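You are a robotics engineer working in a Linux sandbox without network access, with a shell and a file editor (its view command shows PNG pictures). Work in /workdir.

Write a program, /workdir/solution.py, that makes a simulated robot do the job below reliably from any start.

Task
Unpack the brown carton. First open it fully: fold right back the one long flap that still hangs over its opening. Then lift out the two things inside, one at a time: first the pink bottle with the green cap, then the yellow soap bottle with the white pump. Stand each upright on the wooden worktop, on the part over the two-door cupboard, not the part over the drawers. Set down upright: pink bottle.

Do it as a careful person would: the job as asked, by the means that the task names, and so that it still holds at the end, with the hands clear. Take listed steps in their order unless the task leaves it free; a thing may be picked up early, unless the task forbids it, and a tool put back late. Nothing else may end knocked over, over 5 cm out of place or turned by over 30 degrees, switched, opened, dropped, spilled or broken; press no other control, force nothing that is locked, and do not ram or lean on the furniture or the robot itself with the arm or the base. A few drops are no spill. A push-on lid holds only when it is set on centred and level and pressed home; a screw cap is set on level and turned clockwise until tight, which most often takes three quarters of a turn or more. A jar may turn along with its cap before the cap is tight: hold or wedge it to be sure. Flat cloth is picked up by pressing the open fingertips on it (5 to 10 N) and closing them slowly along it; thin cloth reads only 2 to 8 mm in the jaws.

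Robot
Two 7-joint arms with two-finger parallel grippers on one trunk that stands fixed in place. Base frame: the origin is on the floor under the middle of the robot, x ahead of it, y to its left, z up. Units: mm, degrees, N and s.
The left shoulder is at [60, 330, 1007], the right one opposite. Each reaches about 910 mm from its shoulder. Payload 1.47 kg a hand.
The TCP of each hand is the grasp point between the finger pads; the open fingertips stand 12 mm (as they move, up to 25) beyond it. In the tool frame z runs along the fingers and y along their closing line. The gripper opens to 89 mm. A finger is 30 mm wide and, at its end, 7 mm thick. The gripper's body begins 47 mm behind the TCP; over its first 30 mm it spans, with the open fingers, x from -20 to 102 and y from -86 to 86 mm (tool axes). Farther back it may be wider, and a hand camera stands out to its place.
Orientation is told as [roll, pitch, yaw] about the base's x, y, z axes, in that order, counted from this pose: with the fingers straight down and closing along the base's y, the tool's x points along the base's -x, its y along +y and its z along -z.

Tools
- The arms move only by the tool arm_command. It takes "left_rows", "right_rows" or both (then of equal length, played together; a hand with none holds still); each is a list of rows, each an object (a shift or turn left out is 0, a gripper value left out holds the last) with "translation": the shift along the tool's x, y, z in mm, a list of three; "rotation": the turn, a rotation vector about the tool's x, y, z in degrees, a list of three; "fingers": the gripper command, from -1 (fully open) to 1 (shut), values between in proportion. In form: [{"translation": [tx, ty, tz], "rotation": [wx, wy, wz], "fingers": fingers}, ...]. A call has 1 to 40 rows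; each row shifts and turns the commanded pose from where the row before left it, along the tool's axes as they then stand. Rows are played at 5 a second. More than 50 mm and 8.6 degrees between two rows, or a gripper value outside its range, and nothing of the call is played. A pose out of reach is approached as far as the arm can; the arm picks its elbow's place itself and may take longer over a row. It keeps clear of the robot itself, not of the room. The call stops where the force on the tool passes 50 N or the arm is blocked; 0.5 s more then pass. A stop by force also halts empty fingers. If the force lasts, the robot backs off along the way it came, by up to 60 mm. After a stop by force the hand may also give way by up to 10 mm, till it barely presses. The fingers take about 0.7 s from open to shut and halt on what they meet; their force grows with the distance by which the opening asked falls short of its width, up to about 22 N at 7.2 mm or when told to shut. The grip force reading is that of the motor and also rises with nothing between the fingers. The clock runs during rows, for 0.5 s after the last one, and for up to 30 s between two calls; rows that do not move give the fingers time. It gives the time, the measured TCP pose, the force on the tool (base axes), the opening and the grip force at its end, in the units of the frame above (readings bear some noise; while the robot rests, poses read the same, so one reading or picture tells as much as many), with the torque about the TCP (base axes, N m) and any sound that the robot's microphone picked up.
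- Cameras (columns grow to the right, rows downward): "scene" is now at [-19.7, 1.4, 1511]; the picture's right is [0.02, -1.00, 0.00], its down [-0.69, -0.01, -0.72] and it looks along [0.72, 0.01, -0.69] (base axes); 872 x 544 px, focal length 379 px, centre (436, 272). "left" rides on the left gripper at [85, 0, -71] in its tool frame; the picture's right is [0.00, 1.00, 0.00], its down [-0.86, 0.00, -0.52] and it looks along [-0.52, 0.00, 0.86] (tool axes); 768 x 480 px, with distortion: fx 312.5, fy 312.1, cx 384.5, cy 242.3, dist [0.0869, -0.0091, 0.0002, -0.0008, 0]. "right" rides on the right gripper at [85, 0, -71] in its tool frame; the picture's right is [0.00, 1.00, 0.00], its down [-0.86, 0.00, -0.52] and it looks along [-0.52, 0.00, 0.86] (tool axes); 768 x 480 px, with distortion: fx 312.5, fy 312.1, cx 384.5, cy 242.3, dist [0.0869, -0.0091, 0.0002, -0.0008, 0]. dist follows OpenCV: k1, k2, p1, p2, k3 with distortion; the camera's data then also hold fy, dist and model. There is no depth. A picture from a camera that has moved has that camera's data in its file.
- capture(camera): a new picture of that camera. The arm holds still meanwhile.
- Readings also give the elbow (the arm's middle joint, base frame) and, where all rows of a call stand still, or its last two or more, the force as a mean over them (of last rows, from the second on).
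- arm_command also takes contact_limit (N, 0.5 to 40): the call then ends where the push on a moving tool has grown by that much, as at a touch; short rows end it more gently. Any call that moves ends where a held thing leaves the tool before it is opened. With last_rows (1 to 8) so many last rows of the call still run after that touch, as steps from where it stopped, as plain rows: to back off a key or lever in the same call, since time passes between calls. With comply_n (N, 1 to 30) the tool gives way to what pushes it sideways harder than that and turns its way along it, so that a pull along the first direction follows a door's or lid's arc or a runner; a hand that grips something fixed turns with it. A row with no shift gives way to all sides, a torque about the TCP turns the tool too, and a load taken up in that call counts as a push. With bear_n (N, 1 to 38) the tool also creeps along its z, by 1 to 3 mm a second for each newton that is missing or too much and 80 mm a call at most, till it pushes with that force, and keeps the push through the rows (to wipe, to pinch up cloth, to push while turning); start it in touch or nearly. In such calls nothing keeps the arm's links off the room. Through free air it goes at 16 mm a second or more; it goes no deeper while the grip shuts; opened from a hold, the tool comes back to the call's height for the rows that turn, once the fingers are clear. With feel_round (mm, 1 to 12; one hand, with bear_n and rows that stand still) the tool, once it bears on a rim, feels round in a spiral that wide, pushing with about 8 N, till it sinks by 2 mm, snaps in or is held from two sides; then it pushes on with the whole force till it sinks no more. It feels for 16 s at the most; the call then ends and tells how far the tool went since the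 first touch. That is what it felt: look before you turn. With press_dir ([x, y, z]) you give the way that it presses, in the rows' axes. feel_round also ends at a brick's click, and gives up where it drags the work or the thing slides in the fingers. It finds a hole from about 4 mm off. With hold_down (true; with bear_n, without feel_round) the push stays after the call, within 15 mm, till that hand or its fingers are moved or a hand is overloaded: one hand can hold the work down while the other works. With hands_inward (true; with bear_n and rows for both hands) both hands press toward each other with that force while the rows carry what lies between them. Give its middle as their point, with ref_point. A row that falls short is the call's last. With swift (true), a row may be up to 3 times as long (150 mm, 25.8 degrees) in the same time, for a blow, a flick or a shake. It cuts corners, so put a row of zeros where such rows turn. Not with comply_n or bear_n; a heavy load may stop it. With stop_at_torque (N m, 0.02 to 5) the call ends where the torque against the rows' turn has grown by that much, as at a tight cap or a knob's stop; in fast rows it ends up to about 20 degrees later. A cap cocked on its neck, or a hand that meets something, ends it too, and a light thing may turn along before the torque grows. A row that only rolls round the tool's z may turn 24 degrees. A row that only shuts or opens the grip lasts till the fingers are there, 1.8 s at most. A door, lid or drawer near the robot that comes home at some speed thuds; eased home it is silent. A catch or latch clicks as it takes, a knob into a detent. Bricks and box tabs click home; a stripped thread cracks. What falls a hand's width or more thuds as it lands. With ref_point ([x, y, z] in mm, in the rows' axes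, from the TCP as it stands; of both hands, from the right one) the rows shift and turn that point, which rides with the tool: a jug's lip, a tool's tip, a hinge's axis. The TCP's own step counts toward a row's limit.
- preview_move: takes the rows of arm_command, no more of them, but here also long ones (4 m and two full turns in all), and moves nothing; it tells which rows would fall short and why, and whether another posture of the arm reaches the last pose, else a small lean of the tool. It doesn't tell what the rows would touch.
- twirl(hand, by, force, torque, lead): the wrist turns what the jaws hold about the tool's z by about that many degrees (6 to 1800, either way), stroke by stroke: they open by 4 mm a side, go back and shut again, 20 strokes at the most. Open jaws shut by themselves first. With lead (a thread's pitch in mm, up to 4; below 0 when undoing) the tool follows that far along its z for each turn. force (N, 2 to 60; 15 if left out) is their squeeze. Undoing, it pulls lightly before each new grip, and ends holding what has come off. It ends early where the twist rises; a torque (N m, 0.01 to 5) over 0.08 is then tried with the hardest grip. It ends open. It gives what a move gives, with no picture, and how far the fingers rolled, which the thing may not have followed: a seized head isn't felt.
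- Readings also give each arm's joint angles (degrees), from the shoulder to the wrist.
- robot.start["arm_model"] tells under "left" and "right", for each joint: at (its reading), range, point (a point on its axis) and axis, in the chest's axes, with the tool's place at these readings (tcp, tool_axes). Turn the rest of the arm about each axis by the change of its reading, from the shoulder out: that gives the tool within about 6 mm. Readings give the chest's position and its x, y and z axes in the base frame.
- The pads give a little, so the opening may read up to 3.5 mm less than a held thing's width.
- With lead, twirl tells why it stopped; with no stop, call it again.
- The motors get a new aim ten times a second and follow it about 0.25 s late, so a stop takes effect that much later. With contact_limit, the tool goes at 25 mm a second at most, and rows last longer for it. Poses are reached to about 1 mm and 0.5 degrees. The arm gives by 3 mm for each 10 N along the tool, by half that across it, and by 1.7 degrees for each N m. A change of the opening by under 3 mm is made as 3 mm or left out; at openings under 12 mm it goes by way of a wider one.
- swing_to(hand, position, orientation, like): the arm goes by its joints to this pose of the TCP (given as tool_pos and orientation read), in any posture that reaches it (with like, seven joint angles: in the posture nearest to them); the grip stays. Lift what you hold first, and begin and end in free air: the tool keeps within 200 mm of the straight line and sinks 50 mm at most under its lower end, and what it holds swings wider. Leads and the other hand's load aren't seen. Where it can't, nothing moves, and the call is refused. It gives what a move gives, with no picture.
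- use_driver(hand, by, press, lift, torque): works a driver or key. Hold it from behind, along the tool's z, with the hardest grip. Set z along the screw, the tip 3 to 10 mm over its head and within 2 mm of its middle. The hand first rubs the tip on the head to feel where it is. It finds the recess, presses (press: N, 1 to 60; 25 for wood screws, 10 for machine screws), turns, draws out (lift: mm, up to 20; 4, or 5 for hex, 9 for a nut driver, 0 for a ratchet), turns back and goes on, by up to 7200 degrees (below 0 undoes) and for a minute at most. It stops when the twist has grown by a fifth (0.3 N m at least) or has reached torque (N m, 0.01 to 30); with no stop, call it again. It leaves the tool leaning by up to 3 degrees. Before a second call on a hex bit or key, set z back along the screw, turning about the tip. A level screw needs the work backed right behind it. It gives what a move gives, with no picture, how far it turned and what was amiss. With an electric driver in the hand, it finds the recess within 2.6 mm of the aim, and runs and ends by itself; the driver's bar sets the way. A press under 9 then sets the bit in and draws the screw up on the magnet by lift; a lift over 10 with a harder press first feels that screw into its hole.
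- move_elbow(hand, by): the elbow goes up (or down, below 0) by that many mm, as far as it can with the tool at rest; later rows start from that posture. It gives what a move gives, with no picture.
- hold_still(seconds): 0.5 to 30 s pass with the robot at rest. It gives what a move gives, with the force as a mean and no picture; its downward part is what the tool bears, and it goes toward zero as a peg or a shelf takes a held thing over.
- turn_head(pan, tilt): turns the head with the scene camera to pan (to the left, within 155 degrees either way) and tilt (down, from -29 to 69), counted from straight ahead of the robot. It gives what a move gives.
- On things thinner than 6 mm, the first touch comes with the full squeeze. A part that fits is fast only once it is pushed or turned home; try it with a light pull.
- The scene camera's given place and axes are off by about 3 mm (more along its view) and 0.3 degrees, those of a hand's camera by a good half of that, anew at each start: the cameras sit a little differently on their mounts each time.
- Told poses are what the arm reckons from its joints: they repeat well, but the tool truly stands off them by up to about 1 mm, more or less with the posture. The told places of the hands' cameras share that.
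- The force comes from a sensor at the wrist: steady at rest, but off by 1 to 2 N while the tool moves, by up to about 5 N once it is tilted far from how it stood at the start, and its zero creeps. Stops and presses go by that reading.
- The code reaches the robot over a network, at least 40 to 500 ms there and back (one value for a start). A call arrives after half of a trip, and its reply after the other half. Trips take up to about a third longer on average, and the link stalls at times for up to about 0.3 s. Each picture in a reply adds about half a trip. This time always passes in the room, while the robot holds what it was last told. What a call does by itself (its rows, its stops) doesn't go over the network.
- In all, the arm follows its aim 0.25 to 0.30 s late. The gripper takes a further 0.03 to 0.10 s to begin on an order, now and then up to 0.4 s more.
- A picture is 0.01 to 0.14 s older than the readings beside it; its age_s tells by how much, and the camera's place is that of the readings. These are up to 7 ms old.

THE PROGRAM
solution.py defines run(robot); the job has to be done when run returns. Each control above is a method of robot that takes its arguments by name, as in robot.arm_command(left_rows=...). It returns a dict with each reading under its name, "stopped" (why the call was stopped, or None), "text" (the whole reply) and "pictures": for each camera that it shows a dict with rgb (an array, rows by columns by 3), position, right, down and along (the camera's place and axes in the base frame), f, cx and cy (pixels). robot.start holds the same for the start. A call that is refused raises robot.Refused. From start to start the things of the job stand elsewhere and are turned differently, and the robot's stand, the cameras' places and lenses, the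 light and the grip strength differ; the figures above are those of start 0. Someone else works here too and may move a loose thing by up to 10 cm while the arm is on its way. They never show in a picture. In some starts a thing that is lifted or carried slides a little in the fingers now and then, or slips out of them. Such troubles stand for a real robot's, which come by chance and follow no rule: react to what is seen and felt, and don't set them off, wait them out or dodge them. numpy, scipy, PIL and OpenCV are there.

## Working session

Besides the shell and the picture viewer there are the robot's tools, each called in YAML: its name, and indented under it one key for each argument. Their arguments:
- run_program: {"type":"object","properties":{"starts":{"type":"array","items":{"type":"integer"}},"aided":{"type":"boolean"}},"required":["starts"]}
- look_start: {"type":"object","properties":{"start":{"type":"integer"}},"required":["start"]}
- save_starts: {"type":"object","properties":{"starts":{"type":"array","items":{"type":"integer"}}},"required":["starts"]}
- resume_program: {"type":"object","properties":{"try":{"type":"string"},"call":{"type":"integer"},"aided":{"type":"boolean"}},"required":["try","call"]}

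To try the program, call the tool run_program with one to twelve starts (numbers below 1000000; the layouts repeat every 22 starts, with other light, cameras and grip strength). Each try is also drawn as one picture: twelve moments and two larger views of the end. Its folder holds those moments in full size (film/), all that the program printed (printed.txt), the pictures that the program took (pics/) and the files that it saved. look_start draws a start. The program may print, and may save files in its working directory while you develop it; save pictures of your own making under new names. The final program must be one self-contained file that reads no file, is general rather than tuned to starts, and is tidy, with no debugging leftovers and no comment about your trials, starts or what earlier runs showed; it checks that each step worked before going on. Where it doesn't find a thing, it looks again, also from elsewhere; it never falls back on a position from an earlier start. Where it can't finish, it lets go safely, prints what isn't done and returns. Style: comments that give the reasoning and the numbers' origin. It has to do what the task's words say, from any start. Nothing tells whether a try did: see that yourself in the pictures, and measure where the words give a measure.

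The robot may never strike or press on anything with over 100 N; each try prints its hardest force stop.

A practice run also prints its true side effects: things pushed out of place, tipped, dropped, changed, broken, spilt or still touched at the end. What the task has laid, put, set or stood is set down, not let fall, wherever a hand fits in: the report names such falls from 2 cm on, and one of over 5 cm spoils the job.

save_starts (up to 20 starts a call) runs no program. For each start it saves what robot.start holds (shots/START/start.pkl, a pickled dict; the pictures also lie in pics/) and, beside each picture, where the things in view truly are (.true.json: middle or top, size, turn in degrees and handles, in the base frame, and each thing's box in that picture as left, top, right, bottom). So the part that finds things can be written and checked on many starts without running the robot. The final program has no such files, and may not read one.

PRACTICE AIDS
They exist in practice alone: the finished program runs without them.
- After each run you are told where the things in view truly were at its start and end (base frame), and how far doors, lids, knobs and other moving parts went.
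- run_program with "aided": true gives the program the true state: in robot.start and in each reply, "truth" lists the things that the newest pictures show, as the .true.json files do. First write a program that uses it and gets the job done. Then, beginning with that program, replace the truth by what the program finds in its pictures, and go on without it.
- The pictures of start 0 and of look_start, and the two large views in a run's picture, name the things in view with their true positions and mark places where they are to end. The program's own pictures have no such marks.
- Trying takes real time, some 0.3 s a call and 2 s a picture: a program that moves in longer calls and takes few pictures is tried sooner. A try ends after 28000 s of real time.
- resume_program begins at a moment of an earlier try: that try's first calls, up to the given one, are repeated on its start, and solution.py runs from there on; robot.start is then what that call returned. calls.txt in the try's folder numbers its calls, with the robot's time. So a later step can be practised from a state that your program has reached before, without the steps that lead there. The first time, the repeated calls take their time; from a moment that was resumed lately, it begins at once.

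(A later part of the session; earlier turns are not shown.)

```bash
cd /workdir && cat src/a_head.py src/d_arm.py
```

```text
"""Open the carton, lift out its two bottles and stand them on the worktop over the cupboard.

The head camera gives the overview (carton, worktop, free places), the hand cameras the last
millimetres. Things are found by fitting the outline of a simple solid model to a colour mask.
Lengths are in mm and angles in degrees, in the base frame unless a comment says otherwise.
"""
from dataclasses import dataclass, replace

import cv2
import numpy as np
from scipy.optimize import minimize
from scipy.spatial.transform import Rotation

UP = np.array([0.0, 0.0, 1.0])
SIDE = {"left": 1.0, "right": -1.0}
USUAL_WORKTOP = 870.0      # only where the search begins: the carton's foot gives the height


class GiveUp(Exception):
    """A step can't be finished safely."""


# ---------------------------------------------------------------------------------------------
# Geometry
# ---------------------------------------------------------------------------------------------

def unit(v):
    return v / max(np.linalg.norm(v), 1e-9)


def wrap(angle):
    return (angle + 180.0) % 360.0 - 180.0


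def bearing(v):
    return np.degrees(np.arctan2(v[1], v[0]))


def turn(axis, angle):
    return Rotation.from_rotvec(np.asarray(axis, float) * np.radians(angle)).as_matrix()


def tool_axes(heading, tilt):
    """Fingers tilted from straight down toward a heading, closing level, the camera on top."""
    return turn(UP, heading) @ turn([0, -1, 0], tilt) @ np.diag([1.0, -1.0, -1.0])


def box(xs, ys, zs):
    return np.array([[x, y, z] for x in xs for y in ys for z in zs], float)


def ring(half_x, half_y, z):
    a = np.linspace(0, 2 * np.pi, 24, endpoint=False)
    return np.column_stack([half_x * np.cos(a), half_y * np.sin(a), np.full(a.size, float(z))])


def drum(*sections):
    """A convex solid through level ellipses, each (half x, half y, height)."""
    return np.vstack([ring(*section) for section in sections])


def box_distance(points, middle, half, axes=np.eye(3)):
    d = np.abs((points - middle) @ axes) - half
    return np.linalg.norm(np.maximum(d, 0), axis=1) + np.minimum(d.max(axis=1), 0)


# ---------------------------------------------------------------------------------------------
# Models of the hand, the carton and the bottles: lists of convex solids, given by their corners
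# ---------------------------------------------------------------------------------------------

def finger_solids(opening):
    """Both fingers with their links, in the tool frame, as measured from the side.

    The links swing outward and the tips draw back as the jaws open.
    """
    stations = [0, 32, 48, 89]
    tip = np.interp(opening, stations, [24, 25, 24, 12])
    knuckle = np.interp(opening, stations, [50, 64.5, 71, 86])
    knuckle_z = np.interp(opening, stations, [-38, -42, -47, -66])
    h = opening / 2
    pad = [(h, tip), (h + 7, tip), (h + 12.5, tip - 10), (h + 12.5, tip - 40), (h, tip - 40)]
    link = [(h, tip - 40), (h + 12.5, tip - 40), (knuckle, knuckle_z), (48, knuckle_z - 25),
            (h / 2 + 3, -47)]
    return [np.array([[x, side * y, z] for y, z in profile for x in (-half, half)])
            for side in (-1, 1) for profile, half in ((pad, 15), (link, 11))]


def hand_points(opening):
    """Points 4 mm apart on the edges and diagonals of the whole hand, for clearance checks."""
    body = np.vstack([box((-22, 22), (-46, 46), [-47]), box((-38, 38), (-48, 48), [-180])])
    camera = box((72, 105), (-20, 20), (-100, -64))
    housing = box((-62, -30), (-20, 20), (-120, -82))
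    points = []
    for solid in finger_solids(opening) + [body, camera, housing]:
        for i, a in enumerate(solid):
            for b in solid[:i]:
                points.append(np.linspace(a, b, int(np.linalg.norm(a - b) / 4) + 2))
    return np.unique(np.round(np.vstack(points) / 2) * 2, axis=0)


@dataclass
class Carton:
    """The carton's pose. Its own x runs across it toward the hanging flap, its y along it."""
    x: float
    y: float
    z: float                # of its foot, so also of the worktop
    yaw: float
    flap: float             # the hanging flap: 0 is shut, OPEN is folded right back

    HALF_X, HALF_Y, RIM = 76.5, 114.0, 182.0     # outer size 153 x 228 x 182
    FLAP, OPEN = 76.0, 170.0                     # a flap is half the carton's width long
    FLOOR = 5.0                                  # the bottom flaps, on which the bottles stand
    TOP = 198.0                                  # the tips of the open flaps

    @property
    def foot(self):
        return np.array([self.x, self.y, self.z])

    @property
    def axes(self):
        return turn(UP, self.yaw)

    def to_base(self, points):
        return np.asarray(points, float) @ self.axes.T + self.foot

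    def to_own(self, points):
        return (points - self.foot) @ self.axes

    def flaps(self):
        """Each flap as (middle of its hinge, its direction, the hinge's direction, half width)."""
        found = []
        for out, reach, half, z, angle in (
                ((1, 0, 0), self.HALF_X, self.HALF_Y, self.RIM + 2, self.flap),
                ((-1, 0, 0), self.HALF_X, self.HALF_Y, self.RIM + 2, self.OPEN),
                ((0, 1, 0), self.HALF_Y, self.HALF_X - 2, self.RIM - 2, self.OPEN),
                ((0, -1, 0), self.HALF_Y, self.HALF_X - 2, self.RIM - 2, self.OPEN)):
            out, a = np.array(out, float), np.radians(angle)
            found.append((out * reach + z * UP, np.sin(a) * UP - np.cos(a) * out,
                          np.array([-out[1], out[0], 0.0]), half))
        return found

    def solids(self):
        parts = [box((-self.HALF_X, self.HALF_X), (-self.HALF_Y, self.HALF_Y), (0, self.RIM))]
        for hinge, along, across, half in self.flaps():
            parts.append([hinge + r * along + s * across
                          for r in (0, self.FLAP) for s in (-half, half)])
        return [self.to_base(part) for part in parts]

    def distance(self, points):
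        """Distance of points from the walls and flaps, all of 3 mm board."""
        own = self.to_own(points)
        folded = np.column_stack([np.abs(own[:, :2]), own[:, 2]])
        mid = self.RIM / 2
        found = [box_distance(folded, [self.HALF_X - 1.5, 0, mid], [1.5, self.HALF_Y, mid + 1]),
                 box_distance(folded, [0, self.HALF_Y - 1.5, mid], [self.HALF_X, 1.5, mid])]
        for hinge, along, across, half in self.flaps():
            axes = np.column_stack([along, across, np.cross(along, across)])
            found.append(box_distance(own, hinge + along * self.FLAP / 2,
                                      [self.FLAP / 2, half, 1.5], axes))
        return np.min(found, axis=0)

    def contains(self, point):
        x, y, _ = self.to_own(point)
        return abs(x) < self.HALF_X and abs(y) < self.HALF_Y


@dataclass
class Kind:
    """A bottle in its own frame: origin under its middle, x along the wide side of its body."""
    name: str
    height: float
    top_colour: str
    top: list               # solids of the cap or pump
    body_colour: str
    body: list
    half_length: float      # of its foot
    half_width: float


def _nozzle():
    """The pump's spout: 8 mm thick, 45 long, drooping at its end, 215 degrees from the x axis."""
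    ball = drum((2.5, 2.5, -3), (3.8, 3.8, 0), (2.5, 2.5, 3))
    root, bend, end = NOZZLE
    return [np.vstack([ball + root, ball + bend]), np.vstack([ball + bend, ball + end])]


NOZZLE = np.array([[0, 0, 163], [34, 0, 163], [41.5, 0, 157]]) @ turn(UP, 215).T

PINK = Kind(
    name="pink bottle", height=205.0, half_length=38.0, half_width=22.0,
    top_colour="green",
    top=[drum((20, 20, 176), (20, 20, 205)), box((-6, 6), (-24.5, -19), (194, 199))],
    body_colour="pink",
    body=[drum((36, 20, 0), (38, 22, 6), (38, 22, 130), (30, 21, 155), (19, 19, 176))])

SOAP = Kind(
    name="soap bottle", height=168.0, half_length=46.0, half_width=31.0,
    top_colour="white",
    top=[drum((15, 15, 119), (15, 15, 136)), drum((5, 5, 136), (5, 5, 158)),
         drum((12, 12, 158), (12, 12, 166), (10, 10, 168))] + _nozzle(),
    body_colour="yellow",
    body=[drum((42, 27, 2), (44, 29, 10), (43, 28, 60), (36, 25, 92))])


@dataclass
class Bottle:
    """Where a bottle is: the middle of its foot and its axes."""
    kind: Kind
    foot: np.ndarray
    axes: np.ndarray

    def to_base(self, points):
        return np.asarray(points, float) @ self.axes.T + self.foot

    @property
    def top(self):
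        return [self.to_base(solid) for solid in self.kind.top]

    @property
    def body(self):
        return [self.to_base(solid) for solid in self.kind.body]

    @property
    def yaw(self):
        return bearing(self.axes[:, 0])

    @property
    def tilt(self):
        return np.degrees(np.arccos(np.clip(self.axes[2, 2], -1, 1)))


def slid(bottle, slide, swing, height, closing):
    """A bottle, pinched at that height, after it has slid down and swung about the closing line.

    Between two flat pads it can do little else.
    """
    pinch, swung = bottle.to_base(height * UP), turn(closing, swing)
    return Bottle(bottle.kind, pinch + swung @ (bottle.to_base(-slide * UP) - pinch),
                  swung @ bottle.axes)


# ---------------------------------------------------------------------------------------------
# The arms
# ---------------------------------------------------------------------------------------------

FULL_OPENING = 88.7
# From the arm model: the wrist's middle lies 247 behind the TCP and 76 off the tool's axis, and
# the outstretched arm holds it 649 from the shoulder. 636 leaves the elbow a little bent.
WRIST_BACK, WRIST_ASIDE, STRETCH = 246.7, 76.0, 636.0


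class Arm:
    """One arm. A pose is (position of the TCP, matrix with the tool's axes as columns)."""

    def __init__(self, robot, readings, name):
        self.robot, self.readings, self.name = robot, readings, name
        self.shoulder = np.array(readings["chest position"]) + (60, 330 * SIDE[name], 0)

    @property
    def position(self):
        return np.array(self.readings[self.name + "_tool_pos"], float)

    @property
    def axes(self):
        told = Rotation.from_euler("xyz", self.readings[self.name + "_orientation"], degrees=True)
        return told.as_matrix() @ np.diag([-1.0, 1.0, -1.0])

    @property
    def opening(self):
        return self.readings[self.name + "_opening"]

    def fingers(self):
        return [solid @ self.axes.T + self.position for solid in finger_solids(self.opening)]

    def solids(self):
        """The whole arm, generously, as it hides things from the head."""
        ball = drum((0.6, 0.6, -0.85), (1, 1, -0.3), (1, 1, 0.3), (0.6, 0.6, 0.85))
        joints = [self.shoulder + 90 * ball, self.readings[self.name + "_elbow"] + 90 * ball,
                  self.position - WRIST_BACK * self.axes[:, 2] + 115 * ball,
                  self.position + self.axes @ (20, 0, -90) + 95 * ball]
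        return [np.vstack(link) for link in zip(joints, joints[1:])] + self.fingers()

    def reaches(self, position, axes):
        span = position - WRIST_BACK * axes[:, 2] - self.shoulder
        along = span @ axes[:, 2]
        return np.hypot(along, np.linalg.norm(span - along * axes[:, 2]) - WRIST_ASIDE) < STRETCH

    def at_ease(self, point, heading):
        """The wrist has room as long as the fingers point roughly away from the shoulder."""
        return abs(wrap(heading - bearing(point - self.shoulder))) < 65

    def play(self, rows, **options):
        """Play any number of rows; tells why the arm stopped early, or None."""
        for first in range(0, len(rows), 40):
            self.readings.update(self.robot.arm_command(
                **{self.name + "_rows": rows[first:first + 40]}, **options))
            if self.readings["stopped"]:
                break
        return self.readings["stopped"]

    def move(self, poses, step=40.0, opening=None, **options):
        """Go straight from pose to pose, by up to step mm and 8 degrees a row."""
        here, axes = self.position, self.axes
        rows = []
        for there, new_axes in poses:
            spin = Rotation.from_matrix(axes.T @ new_axes).as_rotvec(degrees=True)
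            count = int(max(np.linalg.norm(there - here) / step, np.linalg.norm(spin) / 8)) + 1
            for _ in range(count):
                rows.append({"translation": ((there - here) @ axes / count).tolist(),
                             "rotation": (spin / count).tolist()})
                axes = axes @ turn(spin, 1 / count)
            here = there
        if opening is not None:
            rows[0]["fingers"] = 1 - 2 * opening / FULL_OPENING
        return self.play(rows, **options)

    def travel(self, poses, **options):
        """A move through free air, which has to arrive."""
        stopped = self.move(poses, **options)
        if stopped or np.linalg.norm(self.position - poses[-1][0]) > 15:
            raise GiveUp(f"the {self.name} hand didn't get there: {stopped or 'out of reach'}")

    def set_opening(self, opening):
        self.play([{"fingers": 1 - 2 * opening / FULL_OPENING}] * 2)

    def back_off(self, distance, **options):
        """Draw the fingers back the way they point."""
        return self.move([(self.position - distance * self.axes[:, 2], self.axes)], 20, **options)

    def resting_place(self):
        """Ahead of the shoulder, over everything on the worktop and out of the head's view."""
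        return self.shoulder + (270, 70 * SIDE[self.name], 243)

    def get_ready(self):
        """Roll the camera to the far side, where it stays on top as the fingers tilt forward."""
        self.travel([(self.resting_place(), self.axes)])
        # The last joint has room for the half turn only this way round.
        roll = -SIDE[self.name] * (180 + SIDE[self.name] * wrap(180 - bearing(self.axes[:, 0])))
        self.play([{"rotation": [0, 0, roll / 9]}] * 9)
        self.rest()

    def rest(self):
        place = self.resting_place()
        risen = self.position + np.clip(place[2] - 60 - self.position[2], 0, None) * UP
        first = [(risen, self.axes)] if self.reaches(risen, self.axes) else []
        self.travel(first + [(place, tool_axes(0, 30))])


# ---------------------------------------------------------------------------------------------
# Planning: how to take hold of a bottle, how to carry it and where to stand it
# ---------------------------------------------------------------------------------------------

@dataclass
class Grip:
    """How a kind of bottle is taken. Only its top is in reach of the fingers in the carton."""
    kind: Kind
    hand: str               # the one on the bottle's side of the carton
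    headings: tuple         # of the fingers, from the bottle's x axis, the best first
    tilts: range            # of the fingers, from straight down, the best first
    height: float           # of the pinched point over the bottle's foot
    pinch: tuple            # where that point lies in the tool frame
    width: float            # of the part that is pinched
    opening: float          # on the way in
    play: float             # how far the bottle can slide before it leaves the pads


# The cap is pinched from the side, well away from the tab that flips its lid.
PINK_GRIP = Grip(PINK, "left", headings=(-52, -62, -75, 55, 70, 128, 118, 105, -125, -110),
                 tilts=range(35, 61, 3), height=187, pinch=(2, 0, 17), width=40, opening=70, play=26)
# The collar is pinched, not the head, which is the pump; the spout lies between the fingers. They
# open only a little, as their knuckles come close to the carton's wall.
SOAP_GRIP = Grip(SOAP, "right", headings=(50, 43, 35, 27, 20, 230, 215, 200),
                 tilts=range(12, 35, 2), height=129, pinch=(-6, 0, 18), width=30, opening=42, play=46)

STAND_OFF = 60.0            # the last look is taken this far back along the fingers
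WIDER = 14.0                # outside the carton there's room to open that much more


def plan_grasp(arm, grip, bottle, carton):
    """The pose in which to shut the fingers: in reach, and with the hand clear of the board."""
    hand = hand_points(grip.opening)
    pinch = bottle.to_base(grip.height * UP)
    options = []
    for rank, offset in enumerate(grip.headings):
        if not arm.at_ease(pinch, bottle.yaw + offset):
            continue
        for tilt in grip.tilts:
            axes = tool_axes(bottle.yaw + offset, tilt)
            way = [pinch - axes @ grip.pinch - back * axes[:, 2] for back in (0, 30, STAND_OFF)]
            if all(arm.reaches(position, axes) for position in way):
                gap = min(carton.distance(hand @ axes.T + position).min() for position in way)
                if gap > -2:        # the models are that much on the safe side
                    options.append((min(gap, 6) - 0.5 * rank - 0.1 * tilt, (way[0], axes)))
    if not options:
        raise GiveUp(f"there's no room for the fingers at the {grip.kind.name}")
    return max(options, key=lambda option: option[0])[1]


class Hold:
    """A bottle as it sits in a hand."""

    def __init__(self, arm, grip, bottle, pose):
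        position, axes = pose
        self.arm, self.grip = arm, grip
        self.as_taken = Bottle(bottle.kind, (bottle.foot - position) @ axes, axes.T @ bottle.axes)
        self.slide = self.swing = 0.0

    @property
    def firm(self):
        """Is anything between the fingers? The thinnest part that they can catch is 24 wide."""
        return 18 < self.arm.opening < self.grip.width + 6

    def in_tool(self):
        return slid(self.as_taken, self.slide, self.swing, self.grip.height, np.array([0, 1, 0]))

    def in_base(self, bottle):
        arm = self.arm
        return Bottle(bottle.kind, arm.position + arm.axes @ bottle.foot, arm.axes @ bottle.axes)

    @property
    def bottle(self):
        return self.in_base(self.in_tool())

    def upright(self, foot, yaw, lean=np.eye(3)):
        """The tool's pose that has the bottle's foot there."""
        held = self.in_tool()
        axes = lean @ turn(UP, yaw) @ held.axes.T
        return foot - axes @ held.foot, axes

    def carried(self, foot, yaw):
        """As upright, but leaning toward the shoulder by the least that brings it into reach."""
        away = foot - self.arm.shoulder
        pivot = unit(np.cross(away, UP))
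        for angle in np.arange(0, 30, 0.5):
            # Leaning lowers the foot's edge, which is made up for.
            raised = foot + self.grip.kind.half_length * np.sin(np.radians(angle)) * UP
            pose = self.upright(raised, yaw, turn(pivot, angle))
            if self.arm.reaches(*pose):
                break
        return pose

    def way(self, start, end, yaws):
        """Poses 25 mm apart that take the foot along a straight line, turning it between yaws."""
        shares = np.linspace(0, 1, int(np.linalg.norm(end - start) / 25) + 2)[1:]
        return [self.carried(start + k * (end - start), yaws[0] + k * wrap(yaws[1] - yaws[0]))
                for k in shares]


def plan_place(hold, worktop, carton):
    """Where to stand the bottle, as (foot, yaw): on bare wood, with room all round it."""
    arm, grip, kind = hold.arm, hold.grip, hold.grip.kind
    room = worktop.room(carton)
    outline = ring(kind.half_length, kind.half_width, 0)
    options = []
    for point in worktop.points[::2, ::2][room[::2, ::2] > 30]:
        for aside in (0, 15, -15, 40, -40, 70, -70):
            # Best is the narrow side to the head, which then sees how the bottle hangs.
            for yaw in bearing(point) + aside + np.array([0, 180]):
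                position, axes = hold.upright(point + 50 * UP, yaw)
                if not (arm.at_ease(point, bearing(axes[:, 0])) and arm.reaches(position, axes)):
                    continue
                margin = room[worktop.cells(point + outline @ turn(UP, yaw).T)].min()
                if margin >= 8:
                    # Room counts most, up to 35 mm; then an easy reach and a short way.
                    merit = (min(margin, 35) - 0.5 * abs(aside)
                             - 0.1 * np.linalg.norm(point - arm.shoulder)
                             - 0.04 * np.linalg.norm(point - carton.foot))
                    options.append((merit, point, yaw))
    hand = hand_points(grip.opening + WIDER)
    for _, foot, yaw in sorted(options, key=lambda option: -option[0]):
        position, axes = hold.upright(foot, yaw)
        shifts = [0 * UP, 40 * UP, 80 * UP, -STAND_OFF * axes[:, 2]]
        swept = np.vstack([hand @ axes.T + position + shift for shift in shifts])
        if worktop.headroom(swept) > 10 and carton.distance(swept).min() > 10:
            return foot, yaw
    raise GiveUp(f"there's no free place in reach for the {kind.name}")
```

```bash
cd /workdir && cat src/e_job.py
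```

```text
# ---------------------------------------------------------------------------------------------
# The job
# ---------------------------------------------------------------------------------------------

HEAD_TILT = 42.0            # shows the worktop, the fronts under it and a lifted bottle
FOLDED_BACK = 155.0         # the flap's stop is at 170, and its angle is measured to about 8
ATTEMPTS = 5


class Job:
    def __init__(self, robot):
        self.robot, self.readings = robot, dict(robot.start)
        self.arms = {name: Arm(robot, self.readings, name) for name in SIDE}
        # At the start the hand cameras see much of the worktop, which gives their colour casts.
        self.casts = {name: View(robot.start["pictures"][name]).cast for name in SIDE}
        self.head_error = np.zeros(3)
        self.carton = Carton(0, 0, USUAL_WORKTOP, 0, 35)
        self.worktop = None
        self.hold = None            # while the fingers are shut on a bottle
        self.taken_from = None      # that bottle as it stood in the carton
        self.placed = []
        self.to_do = ["open the carton"] + [f"stand the {k.name} on the worktop" for k in (PINK, SOAP)]

    def do(self):
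        for arm in self.arms.values():
            arm.get_ready()
        self.search_carton()
        self.open_carton()
        self.to_do.pop(0)
        for grip in (PINK_GRIP, SOAP_GRIP):
            self.unpack(grip)
            self.to_do.pop(0)
            self.check_placed()

    # ----- Looking -----

    def look(self, camera):
        view = View(self.robot.capture(camera=camera)["pictures"][camera], self.casts.get(camera))
        self.casts[camera] = view.cast
        if camera == "scene":
            view.origin -= self.head_error
        else:
            view.hide(self.arms[camera].fingers())
        return view

    def head_views(self):
        """A picture straight ahead and, as long as more are asked for, from other directions."""
        for pan, tilt in ((0, HEAD_TILT), (20, HEAD_TILT + 8), (-20, HEAD_TILT - 8)):
            if np.abs(np.array(self.readings["head pan, tilt"]) - (pan, tilt)).max() > 1:
                self.readings.update(self.robot.turn_head(pan=pan, tilt=tilt))
            yield self.look("scene")

    def search_carton(self):
        """Find the carton roughly: with the head, or failing that with a hand from above."""
        for view in self.head_views():
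            if self.see_carton(view):
                return
        for arm in self.arms.values():
            arm.travel([(arm.shoulder + (420, -200 * SIDE[arm.name], 300), tool_axes(0, 60))])
            view = self.look(arm.name)
            arm.rest()
            if self.see_carton(view):
                return
        raise GiveUp("the carton can't be found")

    def see_carton(self, view, free_height=False):
        """Bring the carton's place up to date from this picture; tells whether it shows in it."""
        steps = dict(x=6, y=6, yaw=2, **(dict(z=5) if free_height else {}))
        carton = fit_carton([view], self.carton, steps)
        if carton_quality(view, carton) < GOOD_CARTON:
            carton = find_carton(view, self.carton)
            if carton is None:
                return False
        self.carton = carton
        return True

    def measure_carton(self, arm):
        """Look down on the carton until it is seen where it was expected; gives the picture."""
        for _ in range(ATTEMPTS):
            expected = self.carton
            arm.travel([(expected.to_base([-50, -10, 360]), tool_axes(expected.yaw + 20, 55))],
                       opening=FULL_OPENING)
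            view = self.look(arm.name)
            if not self.see_carton(view, free_height=True):
                arm.rest()
                self.search_carton()
            elif np.linalg.norm(self.carton.foot - expected.foot) < 30:
                return view
        raise GiveUp("the carton can't be measured")

    def align_head(self, view):
        """The hand camera is near and the head far, so what they differ by is the head's error."""
        error = fit_carton([view], self.carton, dict(x=5, y=5)).foot - self.carton.foot
        if np.linalg.norm(error) < 20:
            self.head_error += error
            view.origin -= error

    def survey(self):
        """Map the worktop and check on the carton, with both arms at rest."""
        for view in self.head_views():
            if not self.see_carton(view):
                continue
            edge = front_edge(view, self.carton.z)
            span = edge and cupboard_span(view, self.carton.z, edge)
            if span:
                self.worktop = Worktop(self.carton.z, edge, span)
            if self.worktop:
                self.worktop.update(view, self.carton)
                return view
        raise GiveUp("the carton or the cupboard can't be made out")

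    # ----- The flap -----

    def open_carton(self):
        arm = self.arms["right"]
        for _ in range(ATTEMPTS):
            self.measure_carton(arm)
            if not self.push_flap(arm):
                continue
            self.carton = replace(self.carton, flap=Carton.OPEN)
            from_above = self.measure_carton(arm)
            arm.rest()
            from_head = next(self.head_views())
            self.align_head(from_head)
            self.carton = fit_flap([from_above, from_head], self.carton)
            if self.carton.flap > FOLDED_BACK:
                self.carton = replace(self.carton, flap=Carton.OPEN)
                return
        raise GiveUp("the flap won't fold back")

    def push_flap(self, arm):
        """Sweep the flap over with the shut fingertips; False if the carton has moved meanwhile.

        The fingers come from behind it, between the two bottles, and follow its arc, so that they
        don't rub on it and drag the light carton along.
        """
        carton = self.carton
        axes = tool_axes(carton.yaw + 20, 55)
        corners = box((-15, 15), (-7, 7), [24]) @ axes.T
        hinge, out = carton.to_base([carton.HALF_X, -8, carton.RIM + 2]), carton.axes[:, 0]

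        def against(angle, radius=52):
            """The pose with a fingertip's corner on the inner face, two thirds of the way up."""
            a = np.radians(angle)
            along, normal = np.sin(a) * UP - np.cos(a) * out, np.cos(a) * UP + np.sin(a) * out
            return hinge + radius * along - 1.5 * normal - corners[np.argmax(corners @ normal)], axes

        first = max(carton.flap - 15, 20)
        start = against(first, 60)[0]
        arm.travel([(start - 30 * out - 70 * axes[:, 2], axes)], opening=0)
        if (not self.see_carton(self.look(arm.name))
                or np.linalg.norm(self.carton.foot - carton.foot) > 8):
            return False
        sweep = [against(angle) for angle in np.arange(first + 10, 161, 10)]
        if not (arm.move([(start - 20 * out + 10 * UP, axes), (start, axes)], step=15)
                or sweep and arm.move(sweep, step=12)):
            # The carton slides at 3 N, so the flap's stop is felt for with less.
            arm.move([against(carton.OPEN + 6)], step=1.5, contact_limit=2)
        arm.travel([(arm.position + 40 * UP - 10 * out, axes)])
        return True

    # ----- The bottles -----

    def unpack(self, grip):
        arm = self.arms[grip.hand]
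        self.survey()
        for attempt in range(ATTEMPTS):
            found = self.reach_for(arm, grip)
            if found is None:
                continue
            bottle, pose = found
            place = plan_place(Hold(arm, grip, bottle, pose), self.worktop, self.carton)
            if not self.take(arm, grip, bottle, pose) or not self.lift():
                self.release()
                continue
            # One slide can be 20 mm long. With less than that left, take a fresh hold.
            if grip.play - self.hold.slide < 20 and attempt < 2:
                print(f"The {grip.kind.name} slid in the fingers; setting it back for a new hold.")
                self.put_back()
                continue
            self.deliver(*place)
            return
        raise GiveUp(f"the {grip.kind.name} can't be got out of the carton")

    def look_inside(self, arm, grip):
        """Find a bottle in the carton from above, trying several sides; gives (bottle, picture)."""
        for aside, back in ((0, 50), (-25, 90), (25, 20)):
            carton = self.carton
            axes = tool_axes(carton.yaw + grip.headings[0] + aside, 50)
            position = carton.to_base([0, 50 * SIDE[arm.name], 0]) - back * axes[:, 2]
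            position[2] = carton.z + 330
            arm.travel([(position, axes)], opening=grip.opening)
            view = self.look(arm.name)
            if not self.see_carton(view):
                arm.rest()
                self.survey()
                continue
            bottle = find_bottle(view, grip.kind, self.carton)
            if bottle is not None:
                return bottle, view
        raise GiveUp(f"the {grip.kind.name} isn't seen standing in the carton")

    def reach_for(self, arm, grip):
        """Bring the hand up to the bottle; gives (bottle, grasp), or None if it has moved."""
        bottle, from_above = self.look_inside(arm, grip)
        position, axes = plan_grasp(arm, grip, bottle, self.carton)
        arm.travel([(position - STAND_OFF * axes[:, 2], axes)])
        close_up = self.look(arm.name)
        seen, quality = fit_top([close_up], bottle)
        if quality < GOOD_TOP or np.linalg.norm(seen.foot - bottle.foot) > 7:
            arm.back_off(40)
            return None
        bottle, _ = fit_top([from_above, close_up], seen)
        return bottle, (bottle.to_base(grip.height * UP) - axes @ grip.pinch, axes)

    def take(self, arm, grip, bottle, pose):
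        """Go in by feel and shut the fingers; tells whether they hold the part that was meant."""
        self.hold, self.taken_from = Hold(arm, grip, bottle, pose), bottle
        arm.move([pose], step=10, contact_limit=3)
        if np.linalg.norm(arm.position - pose[0]) > 6:
            return False
        self.hold = Hold(arm, grip, bottle, (arm.position, arm.axes))
        arm.set_opening(0)
        return abs(arm.opening - grip.width) < 4

    @property
    def carrying_height(self):
        """Of the foot: over the flaps' tips by more than one slide."""
        return self.carton.z + Carton.TOP + 25

    def lift(self):
        """Raise the bottle straight out of the carton; tells whether it's still in the hand."""
        hold, stood = self.hold, self.taken_from
        eased = stood.foot + 15 * UP
        top = np.append(stood.foot[:2], self.carrying_height)
        stopped = hold.arm.move([hold.carried(stood.foot + 7 * UP, stood.yaw),
                                 hold.carried(eased, stood.yaw)]
                                + hold.way(eased, top, (stood.yaw, stood.yaw)))
        if not hold.firm:
            print(f"The {stood.kind.name} slipped out of the fingers; taking it again.")
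            return False
        if stopped:
            self.put_back()
            return False
        self.see_hold()
        return True

    def see_hold(self):
        """Measure with the head how the bottle hangs in the fingers; gives the picture."""
        hold, view = self.hold, self.look("scene")
        view.hide(hold.arm.fingers(), margin=1)
        as_taken = hold.in_base(hold.as_taken)
        slide, swing, quality = fit_held(view, as_taken, hold.grip.height, hold.arm.axes[:, 1])
        # From its wide side the label breaks up the outline, and a swing looks like a slide.
        edge_on = abs(wrap(2 * (as_taken.yaw - bearing(as_taken.foot - view.origin)))) < 2 * 25
        if edge_on and quality > GOOD_BODY:
            # Less than 7 mm and 4.5 degrees is within the error of this measure.
            hold.slide = slide if slide > 7 else 0.0
            hold.swing = swing if abs(swing) > 4.5 else 0.0
        return view

    def carry(self, poses):
        stopped = self.hold.arm.move(poses)
        if not self.hold.firm:
            raise GiveUp(f"the {self.hold.grip.kind.name} fell out of the fingers")
        if stopped:
            raise GiveUp(f"the {self.hold.grip.kind.name} met something on its way: {stopped}")

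    def carry_over(self, foot, yaw):
        """Take the bottle at carrying height to over that place."""
        now = self.hold.bottle
        start, end = (np.append(p[:2], self.carrying_height) for p in (now.foot, foot))
        self.carry([self.hold.carried(start, now.yaw)] + self.hold.way(start, end, (now.yaw, yaw)))

    def deliver(self, foot, yaw):
        hold, arm = self.hold, self.hold.arm
        for _ in range(ATTEMPTS):
            self.carry_over(foot, yaw)
            # Someone may have put a thing on the place since it was chosen.
            view = self.see_hold()
            view.hide(arm.solids() + hold.bottle.body + self.carton.solids(), margin=6)
            self.worktop.update(view, self.carton)
            if self.worktop.room(self.carton)[self.worktop.cells(foot)] > hold.grip.kind.half_width:
                if self.set_down(foot, yaw):
                    break
                self.worktop.block(foot)
            foot, yaw = plan_place(hold, self.worktop, self.carton)
        else:
            raise GiveUp(f"no place on the worktop takes the {hold.grip.kind.name}")
        self.release(WIDER)
        arm.rest()
        self.placed.append(Bottle(hold.grip.kind, foot, turn(UP, yaw)))

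    def set_down(self, foot, yaw):
        """Lower the bottle until it touches; False if it does so on something in the way."""
        hold, arm = self.hold, self.hold.arm
        # 40 mm is twice the longest slide, so only the part below that has to be felt for.
        above = np.append(foot[:2], hold.bottle.foot[2])
        self.carry(hold.way(above, foot + 40 * UP, (yaw, yaw)))
        for _ in range(4):
            self.see_hold()
            gap = hold.bottle.foot[2] - foot[2]
            if hold.bottle.tilt > 3 and gap > 15:
                self.carry([hold.carried(foot + gap * UP, yaw)])
            # The arm stops 0.25 s late, so the last millimetres go at 6 mm a second.
            heights = [*np.arange(gap - 3, 10, -3.0), *np.arange(min(gap, 10), min(gap, 0) - 12, -1.2)]
            touched = arm.move([hold.carried(foot + h * UP, yaw) for h in heights], contact_limit=2.5)
            left = hold.bottle.foot[2] - foot[2]
            if not hold.firm or touched and left < 10:
                return True
        return False

    def put_back(self):
        """Stand the bottle where it was taken from, and let go."""
        stood = self.taken_from
        if np.linalg.norm((self.hold.bottle.foot - stood.foot)[:2]) > 25:
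            self.carry_over(stood.foot, stood.yaw)
        self.set_down(stood.foot, stood.yaw)
        self.release()

    def release(self, wider=0):
        if self.hold is not None:
            hold, self.hold = self.hold, None
            hold.arm.set_opening(hold.grip.opening + wider)
            hold.arm.back_off(STAND_OFF + 10)

    # ----- The end -----

    def check_placed(self):
        """With the hands clear, see that what has been put down so far still stands."""
        for bottle in self.placed:
            if not any(stands(view, bottle) for view in self.head_views()):
                self.to_do.insert(0, f"stand the {bottle.kind.name} on the worktop")
                raise GiveUp(f"the {bottle.kind.name} isn't seen standing where it was put")

    def let_go(self):
        """After a failure: stand what is held back in the carton and take the hands away."""
        steps = [self.release] + [arm.rest for arm in self.arms.values()]
        if self.hold is not None and self.hold.firm:
            steps.insert(0, self.put_back)
        for step in steps:
            try:
                step()
            except (GiveUp, self.robot.Refused) as trouble:
                print(f"While letting go: {trouble}.")


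def run(robot):
    job = Job(robot)
    try:
        job.do()
        print("Done: the carton is open and both bottles stand on the worktop over the cupboard.")
    except (GiveUp, robot.Refused) as trouble:
        job.let_go()
        print(f"Stopped, as {trouble}. Not done: {'; '.join(job.to_do)}.")
```

```bash
cd /workdir && cat src/b_view.py src/c_find.py; cat dev/logwrap.py
```

```text
# ---------------------------------------------------------------------------------------------
# Pictures
# ---------------------------------------------------------------------------------------------

# Log colour ratios don't change with brightness, and a colour cast only shifts them. With the
# cast taken out, "warm" (red over blue) is about 0 on white, 0.27 on the wood and 0.65 on the
# board; "green" (green over the mean of the two others) is near 0 on all three.
WOOD_WARM, WOOD_GREEN = 0.27, 0.04


def ramp(value, low, high):
    """A soft threshold: 0 at low, 1 at high; either may be the greater."""
    return np.clip((value - low) / (high - low), 0, 1)


class View:
    """One picture, without lens distortion, with its camera and its colour measures."""

    def __init__(self, picture, cast=None):
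        rgb = np.asarray(picture["rgb"])
        self.origin = np.array(picture["position"], float)
        self.axes = np.column_stack([picture[k] for k in ("right", "down", "along")]).astype(float)
        self.focal = np.array([picture["f"], picture.get("fy", picture["f"])], float)
        self.centre = np.array([picture["cx"], picture["cy"]], float)
        self.valid = np.ones(rgb.shape[:2], np.float32)
        if picture.get("dist") is not None:
            k = np.array([[self.focal[0], 0, self.centre[0]], [0, self.focal[1], self.centre[1]],
                          [0, 0, 1]])
            dist = np.array(picture["dist"], float)
            rgb = cv2.undistort(rgb, k, dist)
            self.valid = cv2.erode(cv2.undistort(self.valid, k, dist), np.ones((5, 5)))
        # The blur and the 3 grey levels added keep grain in dark parts from counting as colour.
        log = np.log(cv2.GaussianBlur(rgb.astype(np.float32), (0, 0), 0.8) + 3)
        self.light = log.mean(axis=2)
        self.warm = log[..., 0] - log[..., 2]
        self.green = log[..., 1] - (log[..., 0] + log[..., 2]) / 2
        self.cast = self._cast() if cast is None else cast
        self.warm -= self.cast[0]
        self.green -= self.cast[1]

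    def _cast(self):
        """The camera's colour cast, from the commonest colour at worktop height: the wood."""
        points = grid(np.arange(520, 1000, 5.0), np.arange(-400, 700, 5.0), USUAL_WORKTOP)
        seen = self.sample(self.valid, points) > 0.99
        warm, green = self.sample(self.warm, points)[seen], self.sample(self.green, points)[seen]
        levels = np.arange(0.0, 0.5, 0.01)
        level = levels[np.argmax([np.sum(np.abs(warm - x) < 0.05) for x in levels])]
        wood = np.abs(warm - level) < 0.08
        if wood.sum() < 200:
            return 0.0, 0.0
        return float(np.median(warm[wood])) - WOOD_WARM, float(np.median(green[wood])) - WOOD_GREEN

    def project(self, points):
        p = (np.asarray(points, float) - self.origin) @ self.axes
        pixels = p[..., :2] / np.maximum(p[..., 2:], 5.0) * self.focal + self.centre
        return np.clip(pixels, -5000, 5000)

    def on_level(self, pixel, z):
        """The point at height z that is seen at this pixel."""
        ray = self.axes @ np.append((np.asarray(pixel) - self.centre) / self.focal, 1.0)
        return self.origin + ray * (z - self.origin[2]) / min(ray[2], -1e-3)

    def sample(self, layer, points):
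        """A layer of the picture at a two-dimensional array of points; 0 outside the picture."""
        pixels = self.project(points).astype(np.float32)
        return cv2.remap(layer, pixels[..., 0], pixels[..., 1], cv2.INTER_LINEAR)

    def draw(self, solids, window=None, behind=()):
        """How far the solids show in each pixel (0 to 255), standing behind some others."""
        left, top, right, bottom = window or (0, 0, *self.valid.shape[::-1])
        canvas = np.zeros((bottom - top, right - left), np.uint8)
        for group, value in ((solids, 255), (behind, 0)):
            for solid in group:
                corners = np.round((self.project(solid) - (left, top)) * 16).astype(np.int32)
                cv2.fillConvexPoly(canvas, cv2.convexHull(corners), value, cv2.LINE_AA, 4)
        return canvas

    def window(self, solids, margin):
        pixels = self.project(np.vstack(solids))
        size = np.array(self.valid.shape[::-1])
        low = np.clip(pixels.min(axis=0) - margin, 0, size - 2).astype(int)
        high = np.clip(pixels.max(axis=0) + margin, low + 2, size).astype(int)
        return (*low.tolist(), *high.tolist())

    def hide(self, solids, margin=3):
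        """Pixels on these solids tell nothing about what lies behind them."""
        hidden = cv2.dilate(self.draw(solids), np.ones((2 * margin + 1,) * 2, np.uint8))
        self.valid = self.valid * (hidden == 0)

    def mask(self, colour):
        """How surely each pixel has that colour, from 0 to 1."""
        warm, green = self.warm, self.green
        if colour == "board":
            return ramp(warm, 0.40, 0.54) * ramp(green, 0.32, 0.22)
        if colour == "wood":
            return (ramp(np.abs(warm - WOOD_WARM - 0.03), 0.19, 0.13)
                    * ramp(np.abs(green - WOOD_GREEN), 0.12, 0.07))
        if colour == "green":
            return ramp(green - 0.5 * np.maximum(warm, 0), 0.18, 0.38)
        if colour == "pink":
            return ramp(green, -0.07, -0.17) * ramp(warm, 0.65, 0.5) * ramp(warm, -0.15, 0.0)
        if colour == "yellow":
            return ramp(warm, 0.7, 1.0) * ramp(green, 0.22, 0.36)
        # White: colourless and, unlike the black fingers, not far darker than the board.
        board = self.light[(self.mask("board") > 0.5) & (self.valid > 0)]
        level = np.percentile(board, 80) if board.size else np.median(self.light)
        return (ramp(warm, 0.30, 0.10) * ramp(np.abs(green), 0.2, 0.12)
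                * ramp(self.light, level - 0.8, level - 0.3))

    def blobs(self, mask, least=30):
        """(area, middle pixel) of the patches in a mask, the largest first."""
        binary = (mask * self.valid > 0.5).astype(np.uint8)
        binary = cv2.morphologyEx(binary, cv2.MORPH_OPEN, np.ones((3, 3), np.uint8))
        _, _, stats, middles = cv2.connectedComponentsWithStats(binary)
        found = [(s[cv2.CC_STAT_AREA], m) for s, m in zip(stats[1:], middles[1:])]
        return sorted((f for f in found if f[0] >= least), key=lambda f: -f[0])


def grid(xs, ys, z):
    """Points of a level grid, rows by x and columns by y."""
    x, y = np.meshgrid(xs, ys, indexing="ij")
    return np.dstack([x, y, np.full(x.shape, float(z))])


class Match:
    """Scores solids against a colour mask inside a window of one picture."""

    def __init__(self, view, mask, solids, margin):
        self.view, self.window = view, view.window(solids, margin)
        left, top, right, bottom = self.window
        self.valid = view.valid[top:bottom, left:right]
        # Outlines are drawn most of a pixel too wide, which would push every fit farther away.
        cross = cv2.getStructuringElement(cv2.MORPH_CROSS, (3, 3))
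        self.mask = cv2.dilate(mask[top:bottom, left:right], cross) * self.valid
        self.votes = ((2 * self.mask - self.valid) / 255).astype(np.float32).ravel()
        self.area = max(float((view.draw(solids, self.window) / 255 * self.valid).sum()), 50.0)

    def score(self, solids, behind=()):
        """Covered pixels of the colour less those of other colours, as a share of the area."""
        cover = self.view.draw(solids, self.window, behind).ravel().astype(np.float32)
        return float(cover @ self.votes) / self.area

    def quality(self, solids, behind=()):
        """Overlap over union of model and mask, counted up to 8 pixels round the model."""
        cover = self.view.draw(solids, self.window, behind)
        near = cv2.dilate(cover, np.ones((17, 17), np.uint8)) > 0
        cover = cover / 255 * self.valid
        union = np.maximum(cover, self.mask * near).sum()
        return float(np.minimum(cover, self.mask).sum() / max(union, 50.0))


def climb(score, start, steps, rounds=2):
    """Maximise a score. Restarts with smaller steps keep the simplex from stalling on pixels."""
    best, steps = np.array(start, float), np.array(steps, float)
    simplex = np.vstack([np.zeros(best.size), np.eye(best.size)])
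    for _ in range(rounds):
        result = minimize(lambda u: -score(best + u * steps), simplex[0], method="Nelder-Mead",
                          options=dict(initial_simplex=simplex, xatol=0.03, fatol=1.0, maxfev=300))
        best, steps = best + result.x * steps, -steps / 3
    return best


# ---------------------------------------------------------------------------------------------
# Finding the carton and the bottles
# ---------------------------------------------------------------------------------------------

# Overlap over union below which a fit isn't believed. A true carton, cap or pump gives over 0.9.
# A body gives about 0.8, as labels and highlights lack its colour.
GOOD_CARTON, GOOD_TOP, GOOD_BODY = 0.8, 0.72, 0.66


def carton_quality(view, carton):
    """How well the carton's outline fits, from 0 to 1. Its dark opening isn't counted."""
    opening = carton.to_base(box((-carton.HALF_X, carton.HALF_X), (-carton.HALF_Y, carton.HALF_Y),
                                 [carton.RIM]))
    mask = np.maximum(view.mask("board"), view.draw([opening]) / np.float32(255))
    return Match(view, mask, carton.solids(), 10).quality(carton.solids())


def fit_carton(views, guess, steps):
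    """Refine a carton. steps maps the fields that may change to the size of their likely error."""
    matches = [Match(view, view.mask("board"), guess.solids(), 70) for view in views]

    def changed(values):
        return replace(guess, **dict(zip(steps, values)))

    def score(values):
        solids = changed(values).solids()
        return sum(match.score(solids) for match in matches)

    return changed(climb(score, [getattr(guess, k) for k in steps], list(steps.values()), 3))


def fit_flap(views, carton):
    """Measure the flap's angle. From one side two angles look alike, so it takes two pictures."""
    matches = [Match(view, view.mask("board"), carton.solids(), 70) for view in views]
    tried = [replace(carton, flap=angle) for angle in range(24, 181, 3)]
    return max(tried, key=lambda c: sum(match.score(c.solids()) for match in matches))


def find_carton(view, like):
    """The carton in one picture, with height and flap like the given one's; None if not seen."""
    best, best_quality = None, GOOD_CARTON
    for _, pixel in view.blobs(view.mask("board"), least=800)[:3]:
        x, y, _ = view.on_level(pixel, like.z + 0.7 * like.RIM)
        if not 300 < x < 1200 or abs(y) > 800:
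            continue
        for yaw in (0, -25, 25):
            carton = fit_carton([view], replace(like, x=x, y=y, yaw=yaw), dict(x=30, y=30, yaw=10))
            quality = carton_quality(view, carton)
            if quality > best_quality:
                best, best_quality = carton, quality
            if best_quality > 0.9:
                return best
    return best


def fit_top(views, guess, any_yaw=False):
    """Refine a standing bottle's place and turn on its cap or pump; gives (bottle, quality)."""
    kind = guess.kind
    tops = [Match(view, view.mask(kind.top_colour), guess.top, 40) for view in views]

    def changed(values):
        x, y, yaw = values
        return Bottle(kind, guess.foot + (x, y, 0), turn(UP, yaw) @ guess.axes)

    def score(values):
        top = changed(values).top
        return sum(match.score(top) for match in tops)

    best = climb(score, [0, 0, 0], [4, 4, 6])
    if any_yaw:
        # A tab or a spout draws the fit only from nearby, so try the whole circle. The tab is
        # tiny, so the oval body has a say too.
        body = Match(views[0], views[0].mask(kind.body_colour), changed(best).body, 40)
        circle = [(best[0], best[1], yaw) for yaw in range(-180, 180, 6)]
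        best = max(circle, key=lambda v: score(v) + body.score(changed(v).body, changed(v).top))
        best = climb(score, best, [3, 3, 4])
    bottle = changed(best)
    return bottle, min(match.quality(bottle.top) for match in tops)


def find_bottle(view, kind, carton):
    """The bottle of this kind that stands in the carton; None if it isn't seen."""
    floor = carton.z + carton.FLOOR
    best, best_quality = None, GOOD_TOP
    for _, pixel in view.blobs(view.mask(kind.top_colour)):
        crown = view.on_level(pixel, floor + kind.height - 8)     # a patch's middle lies lower
        if carton.contains(crown):
            guess = Bottle(kind, np.array([crown[0], crown[1], floor]), carton.axes)
            bottle, quality = fit_top([view], guess, any_yaw=True)
            if quality > best_quality:
                best, best_quality = bottle, quality
    return best


def fit_held(view, as_taken, height, closing):
    """How a held bottle has slid and swung since it was taken; gives (slide, swing, quality)."""
    match = Match(view, view.mask(as_taken.kind.body_colour), as_taken.body, 40)

    def score(values):
        bottle = slid(as_taken, *values, height, closing)
        return match.score(bottle.body, bottle.top)

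    start = max(([s, a] for s in (0, 15, 30) for a in range(-24, 25, 4)), key=score)
    slide, swing = climb(score, start, [6, 2])
    bottle = slid(as_taken, slide, swing, height, closing)
    return slide, swing, match.quality(bottle.body, bottle.top)


def stands(view, expected):
    """Does the bottle's body show upright at about this place?"""
    match = Match(view, view.mask(expected.kind.body_colour), expected.body, 60)

    def shifted(values):
        bottle = replace(expected, foot=expected.foot + (*values, 0))
        return bottle.body, bottle.top

    best = climb(lambda values: match.score(*shifted(values)), [0, 0], [10, 10])
    return np.linalg.norm(best) < 30 and match.quality(*shifted(best)) > 0.5


# ---------------------------------------------------------------------------------------------
# The worktop
# ---------------------------------------------------------------------------------------------

SLAB, OVERHANG = 42.0, 20.0        # the worktop's thickness, and its lip beyond the doors


def front_edge(view, z):
    """The worktop's front edge as the line x = offset + slope * y; None if it isn't seen.

    What shows best is the slab's lower edge, where the white fronts turn into wood.
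    """
    wood, xs = view.mask("wood"), np.arange(300, 800, 2.0)
    found = []
    for slope in np.arange(-0.2, 0.21, 0.01):
        points = grid(xs, np.arange(-450, 650, 10.0), z - SLAB)
        points[..., 0] += slope * points[..., 1]
        share = view.sample(wood, points).mean(axis=1)
        rise = share[6:] - share[:-6]
        found.append((rise.max(), xs[3 + rise.argmax()], slope))
    rise, offset, slope = max(found)
    return (offset, slope) if rise > 0.3 else None


def cupboard_span(view, z, edge):
    """The two ends (y) of the two-door cupboard; None if it isn't seen.

    Its middle lies between two upright handles close together, which drawers don't have. The next
    gap that runs down the whole front is where it ends, and its other door is as wide.
    """
    ys, depths = np.arange(-800, 900, 3.0), np.arange(80, 600, 6.0)
    y, depth = np.meshgrid(ys, depths)
    light = view.sample(view.light, np.dstack([edge[0] + OVERHANG + edge[1] * y, y, z - depth]))
    lines = cv2.morphologyEx(light, cv2.MORPH_BLACKHAT, np.ones((1, 9), np.uint8))
    lines = cv2.dilate(lines, np.ones((1, 3), np.uint8))
    gaps = np.percentile(lines, 30, axis=0)
    handles = np.percentile(lines[depths < 250], 30, axis=0) - np.median(lines[depths > 350], axis=0)
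    apart = ys[None, :] - ys[:, None]
    pairs = np.minimum(handles[None, :], handles[:, None]) * ((apart > 50) & (apart < 160))
    first, second = np.unravel_index(pairs.argmax(), pairs.shape)
    middle = (ys[first] + ys[second]) / 2
    gaps = gaps * (np.abs(np.abs(ys - middle) - 425) < 175)       # a door is 250 to 600 wide
    if pairs.max() < 0.1 or gaps.max() < 0.03:
        return None
    half = abs(ys[gaps.argmax()] - middle)
    return middle - half, middle + half


class Worktop:
    """A map of the worktop over the cupboard: where the wood is bare, how high things may stand."""

    CELL, DEPTH = 4.0, 440.0       # the arms don't reach farther back than that

    def __init__(self, z, edge, span):
        self.z = z
        front = edge[0] + edge[1] * np.array(span)
        self.points = grid(np.arange(front.min() - 20, front.max() + self.DEPTH, self.CELL),
                           np.arange(span[0] - 20, span[1] + 20, self.CELL), z)
        x, y = self.points[..., 0], self.points[..., 1]
        self.inside = ((x > edge[0] + edge[1] * y) & (x < x.max())
                       & (y > span[0]) & (y < span[1]))
        self.bare = np.zeros(x.shape, bool)
        self.height = np.zeros(x.shape, np.float32)

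    def update(self, view, carton):
        """Take in a picture from the head; what is hidden in it stays as it was."""
        wood = cv2.medianBlur(view.mask("wood"), 5)
        seen = view.sample(view.valid, self.points) > 0.99
        self.bare[seen] = view.sample(wood, self.points)[seen] > 0.5
        # A thing ends below the first line of sight over it that meets wood or the carton.
        past = np.maximum(wood, view.draw(carton.solids()) / np.float32(255))
        standing, height = self.inside & ~self.bare, np.zeros_like(self.height)
        for level in range(10, 320, 10):
            height[standing] = level
            standing = standing & (view.sample(past, self.points + level * UP) < 0.5)
        self.height[seen] = height[seen]

    def block(self, point):
        """Note that something was felt here."""
        self.inside &= np.linalg.norm(self.points - point, axis=2) > 50

    def cells(self, points):
        index = np.round((points[..., :2] - self.points[0, 0, :2]) / self.CELL).astype(int)
        index = np.clip(index, 0, np.array(self.bare.shape) - 1)
        return index[..., 0], index[..., 1]

    def room(self, carton):
        """Each cell's distance from the nearest thing, edge or overhanging flap."""
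        free = (self.bare & self.inside).astype(np.uint8)
        for solid in carton.solids():
            rows, columns = self.cells(solid)
            cv2.fillConvexPoly(free, cv2.convexHull(np.int32(np.column_stack([columns, rows]))), 0)
        return cv2.distanceTransform(free, cv2.DIST_L2, cv2.DIST_MASK_PRECISE) * self.CELL

    def headroom(self, points):
        """How far the lowest of these points stays over the things within 12 mm of it."""
        height = cv2.dilate(self.height, np.ones((7, 7), np.uint8))
        return float(np.min(points[:, 2] - self.z - height[self.cells(points)]))


# ---- dev logging ----
_run = run
def run(robot):
    import sys, time
    np.set_printoptions(precision=1, suppress=True, linewidth=250)
    log = open('log.txt', 'w', buffering=1)
    def who():
        f = sys._getframe(2); n = []
        while f and len(n) < 4:
            if f.f_code.co_name not in ('play', 'move', 'travel', 'look', 'w', 'run', 'do'): n.append(f.f_code.co_name)
            f = f.f_back
        return '<'.join(n[:2])
    class R:
        start = robot.start; Refused = robot.Refused
        def __getattr__(s, name):
            def w(**k):
                r = getattr(robot, name)(**k)
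                h = 'left' if 'left_rows' in k else 'right' if 'right_rows' in k else None
                if h: print(who(), h[0], len(k[h + '_rows']), 't', r['time_s'], r[h + '_tool_pos'], r[h + '_orientation'], 'F', r[h + '_force'], 'op', r[h + '_opening'], 'q', np.round(r[h + '_joint angles']).astype(int), (r['stopped'] or '')[:110], file=log)
                else: print(who(), name, k, file=log)
                return r
            return w
    def spy(name, show):
        f = globals()[name]
        def w(*a, **k):
            t = time.process_time(); r = f(*a, **k); print('    ', name, show(r, *a), f'{time.process_time() - t:.2f}s', file=log); return r
        globals()[name] = w
    B = lambda b: None if b is None else f'{b.foot} yaw {b.yaw:.1f}'
    C = lambda c: None if c is None else np.array([c.x, c.y, c.z, c.yaw, c.flap])
    spy('carton_quality', lambda r, v, c: f'{C(c)} {r:.2f}')
    spy('fit_flap', lambda r, *a: C(r))
    spy('fit_top', lambda r, *a: f'{B(r[0])} {r[1]:.2f}')
    spy('fit_held', lambda r, *a: np.round(r, 2).tolist())
    spy('stands', lambda r, *a: r)
    spy('front_edge', lambda r, *a: np.round(r, 2).tolist() if r else r)
    spy('cupboard_span', lambda r, *a: np.array(r))
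    spy('plan_grasp', lambda r, arm, g, b, c: f'{r[0]} heading {bearing(r[1][:, 0]):.0f} tilt {np.degrees(np.arccos(-r[1][2, 2])):.0f} gap {c.distance(hand_points(g.opening) @ r[1].T + r[0]).min():.1f}')
    spy('plan_place', lambda r, h, w, c: f'{r[0]} yaw {r[1]:.0f} room {w.room(c)[w.cells(r[0])]:.0f}')
    _run(R())
```

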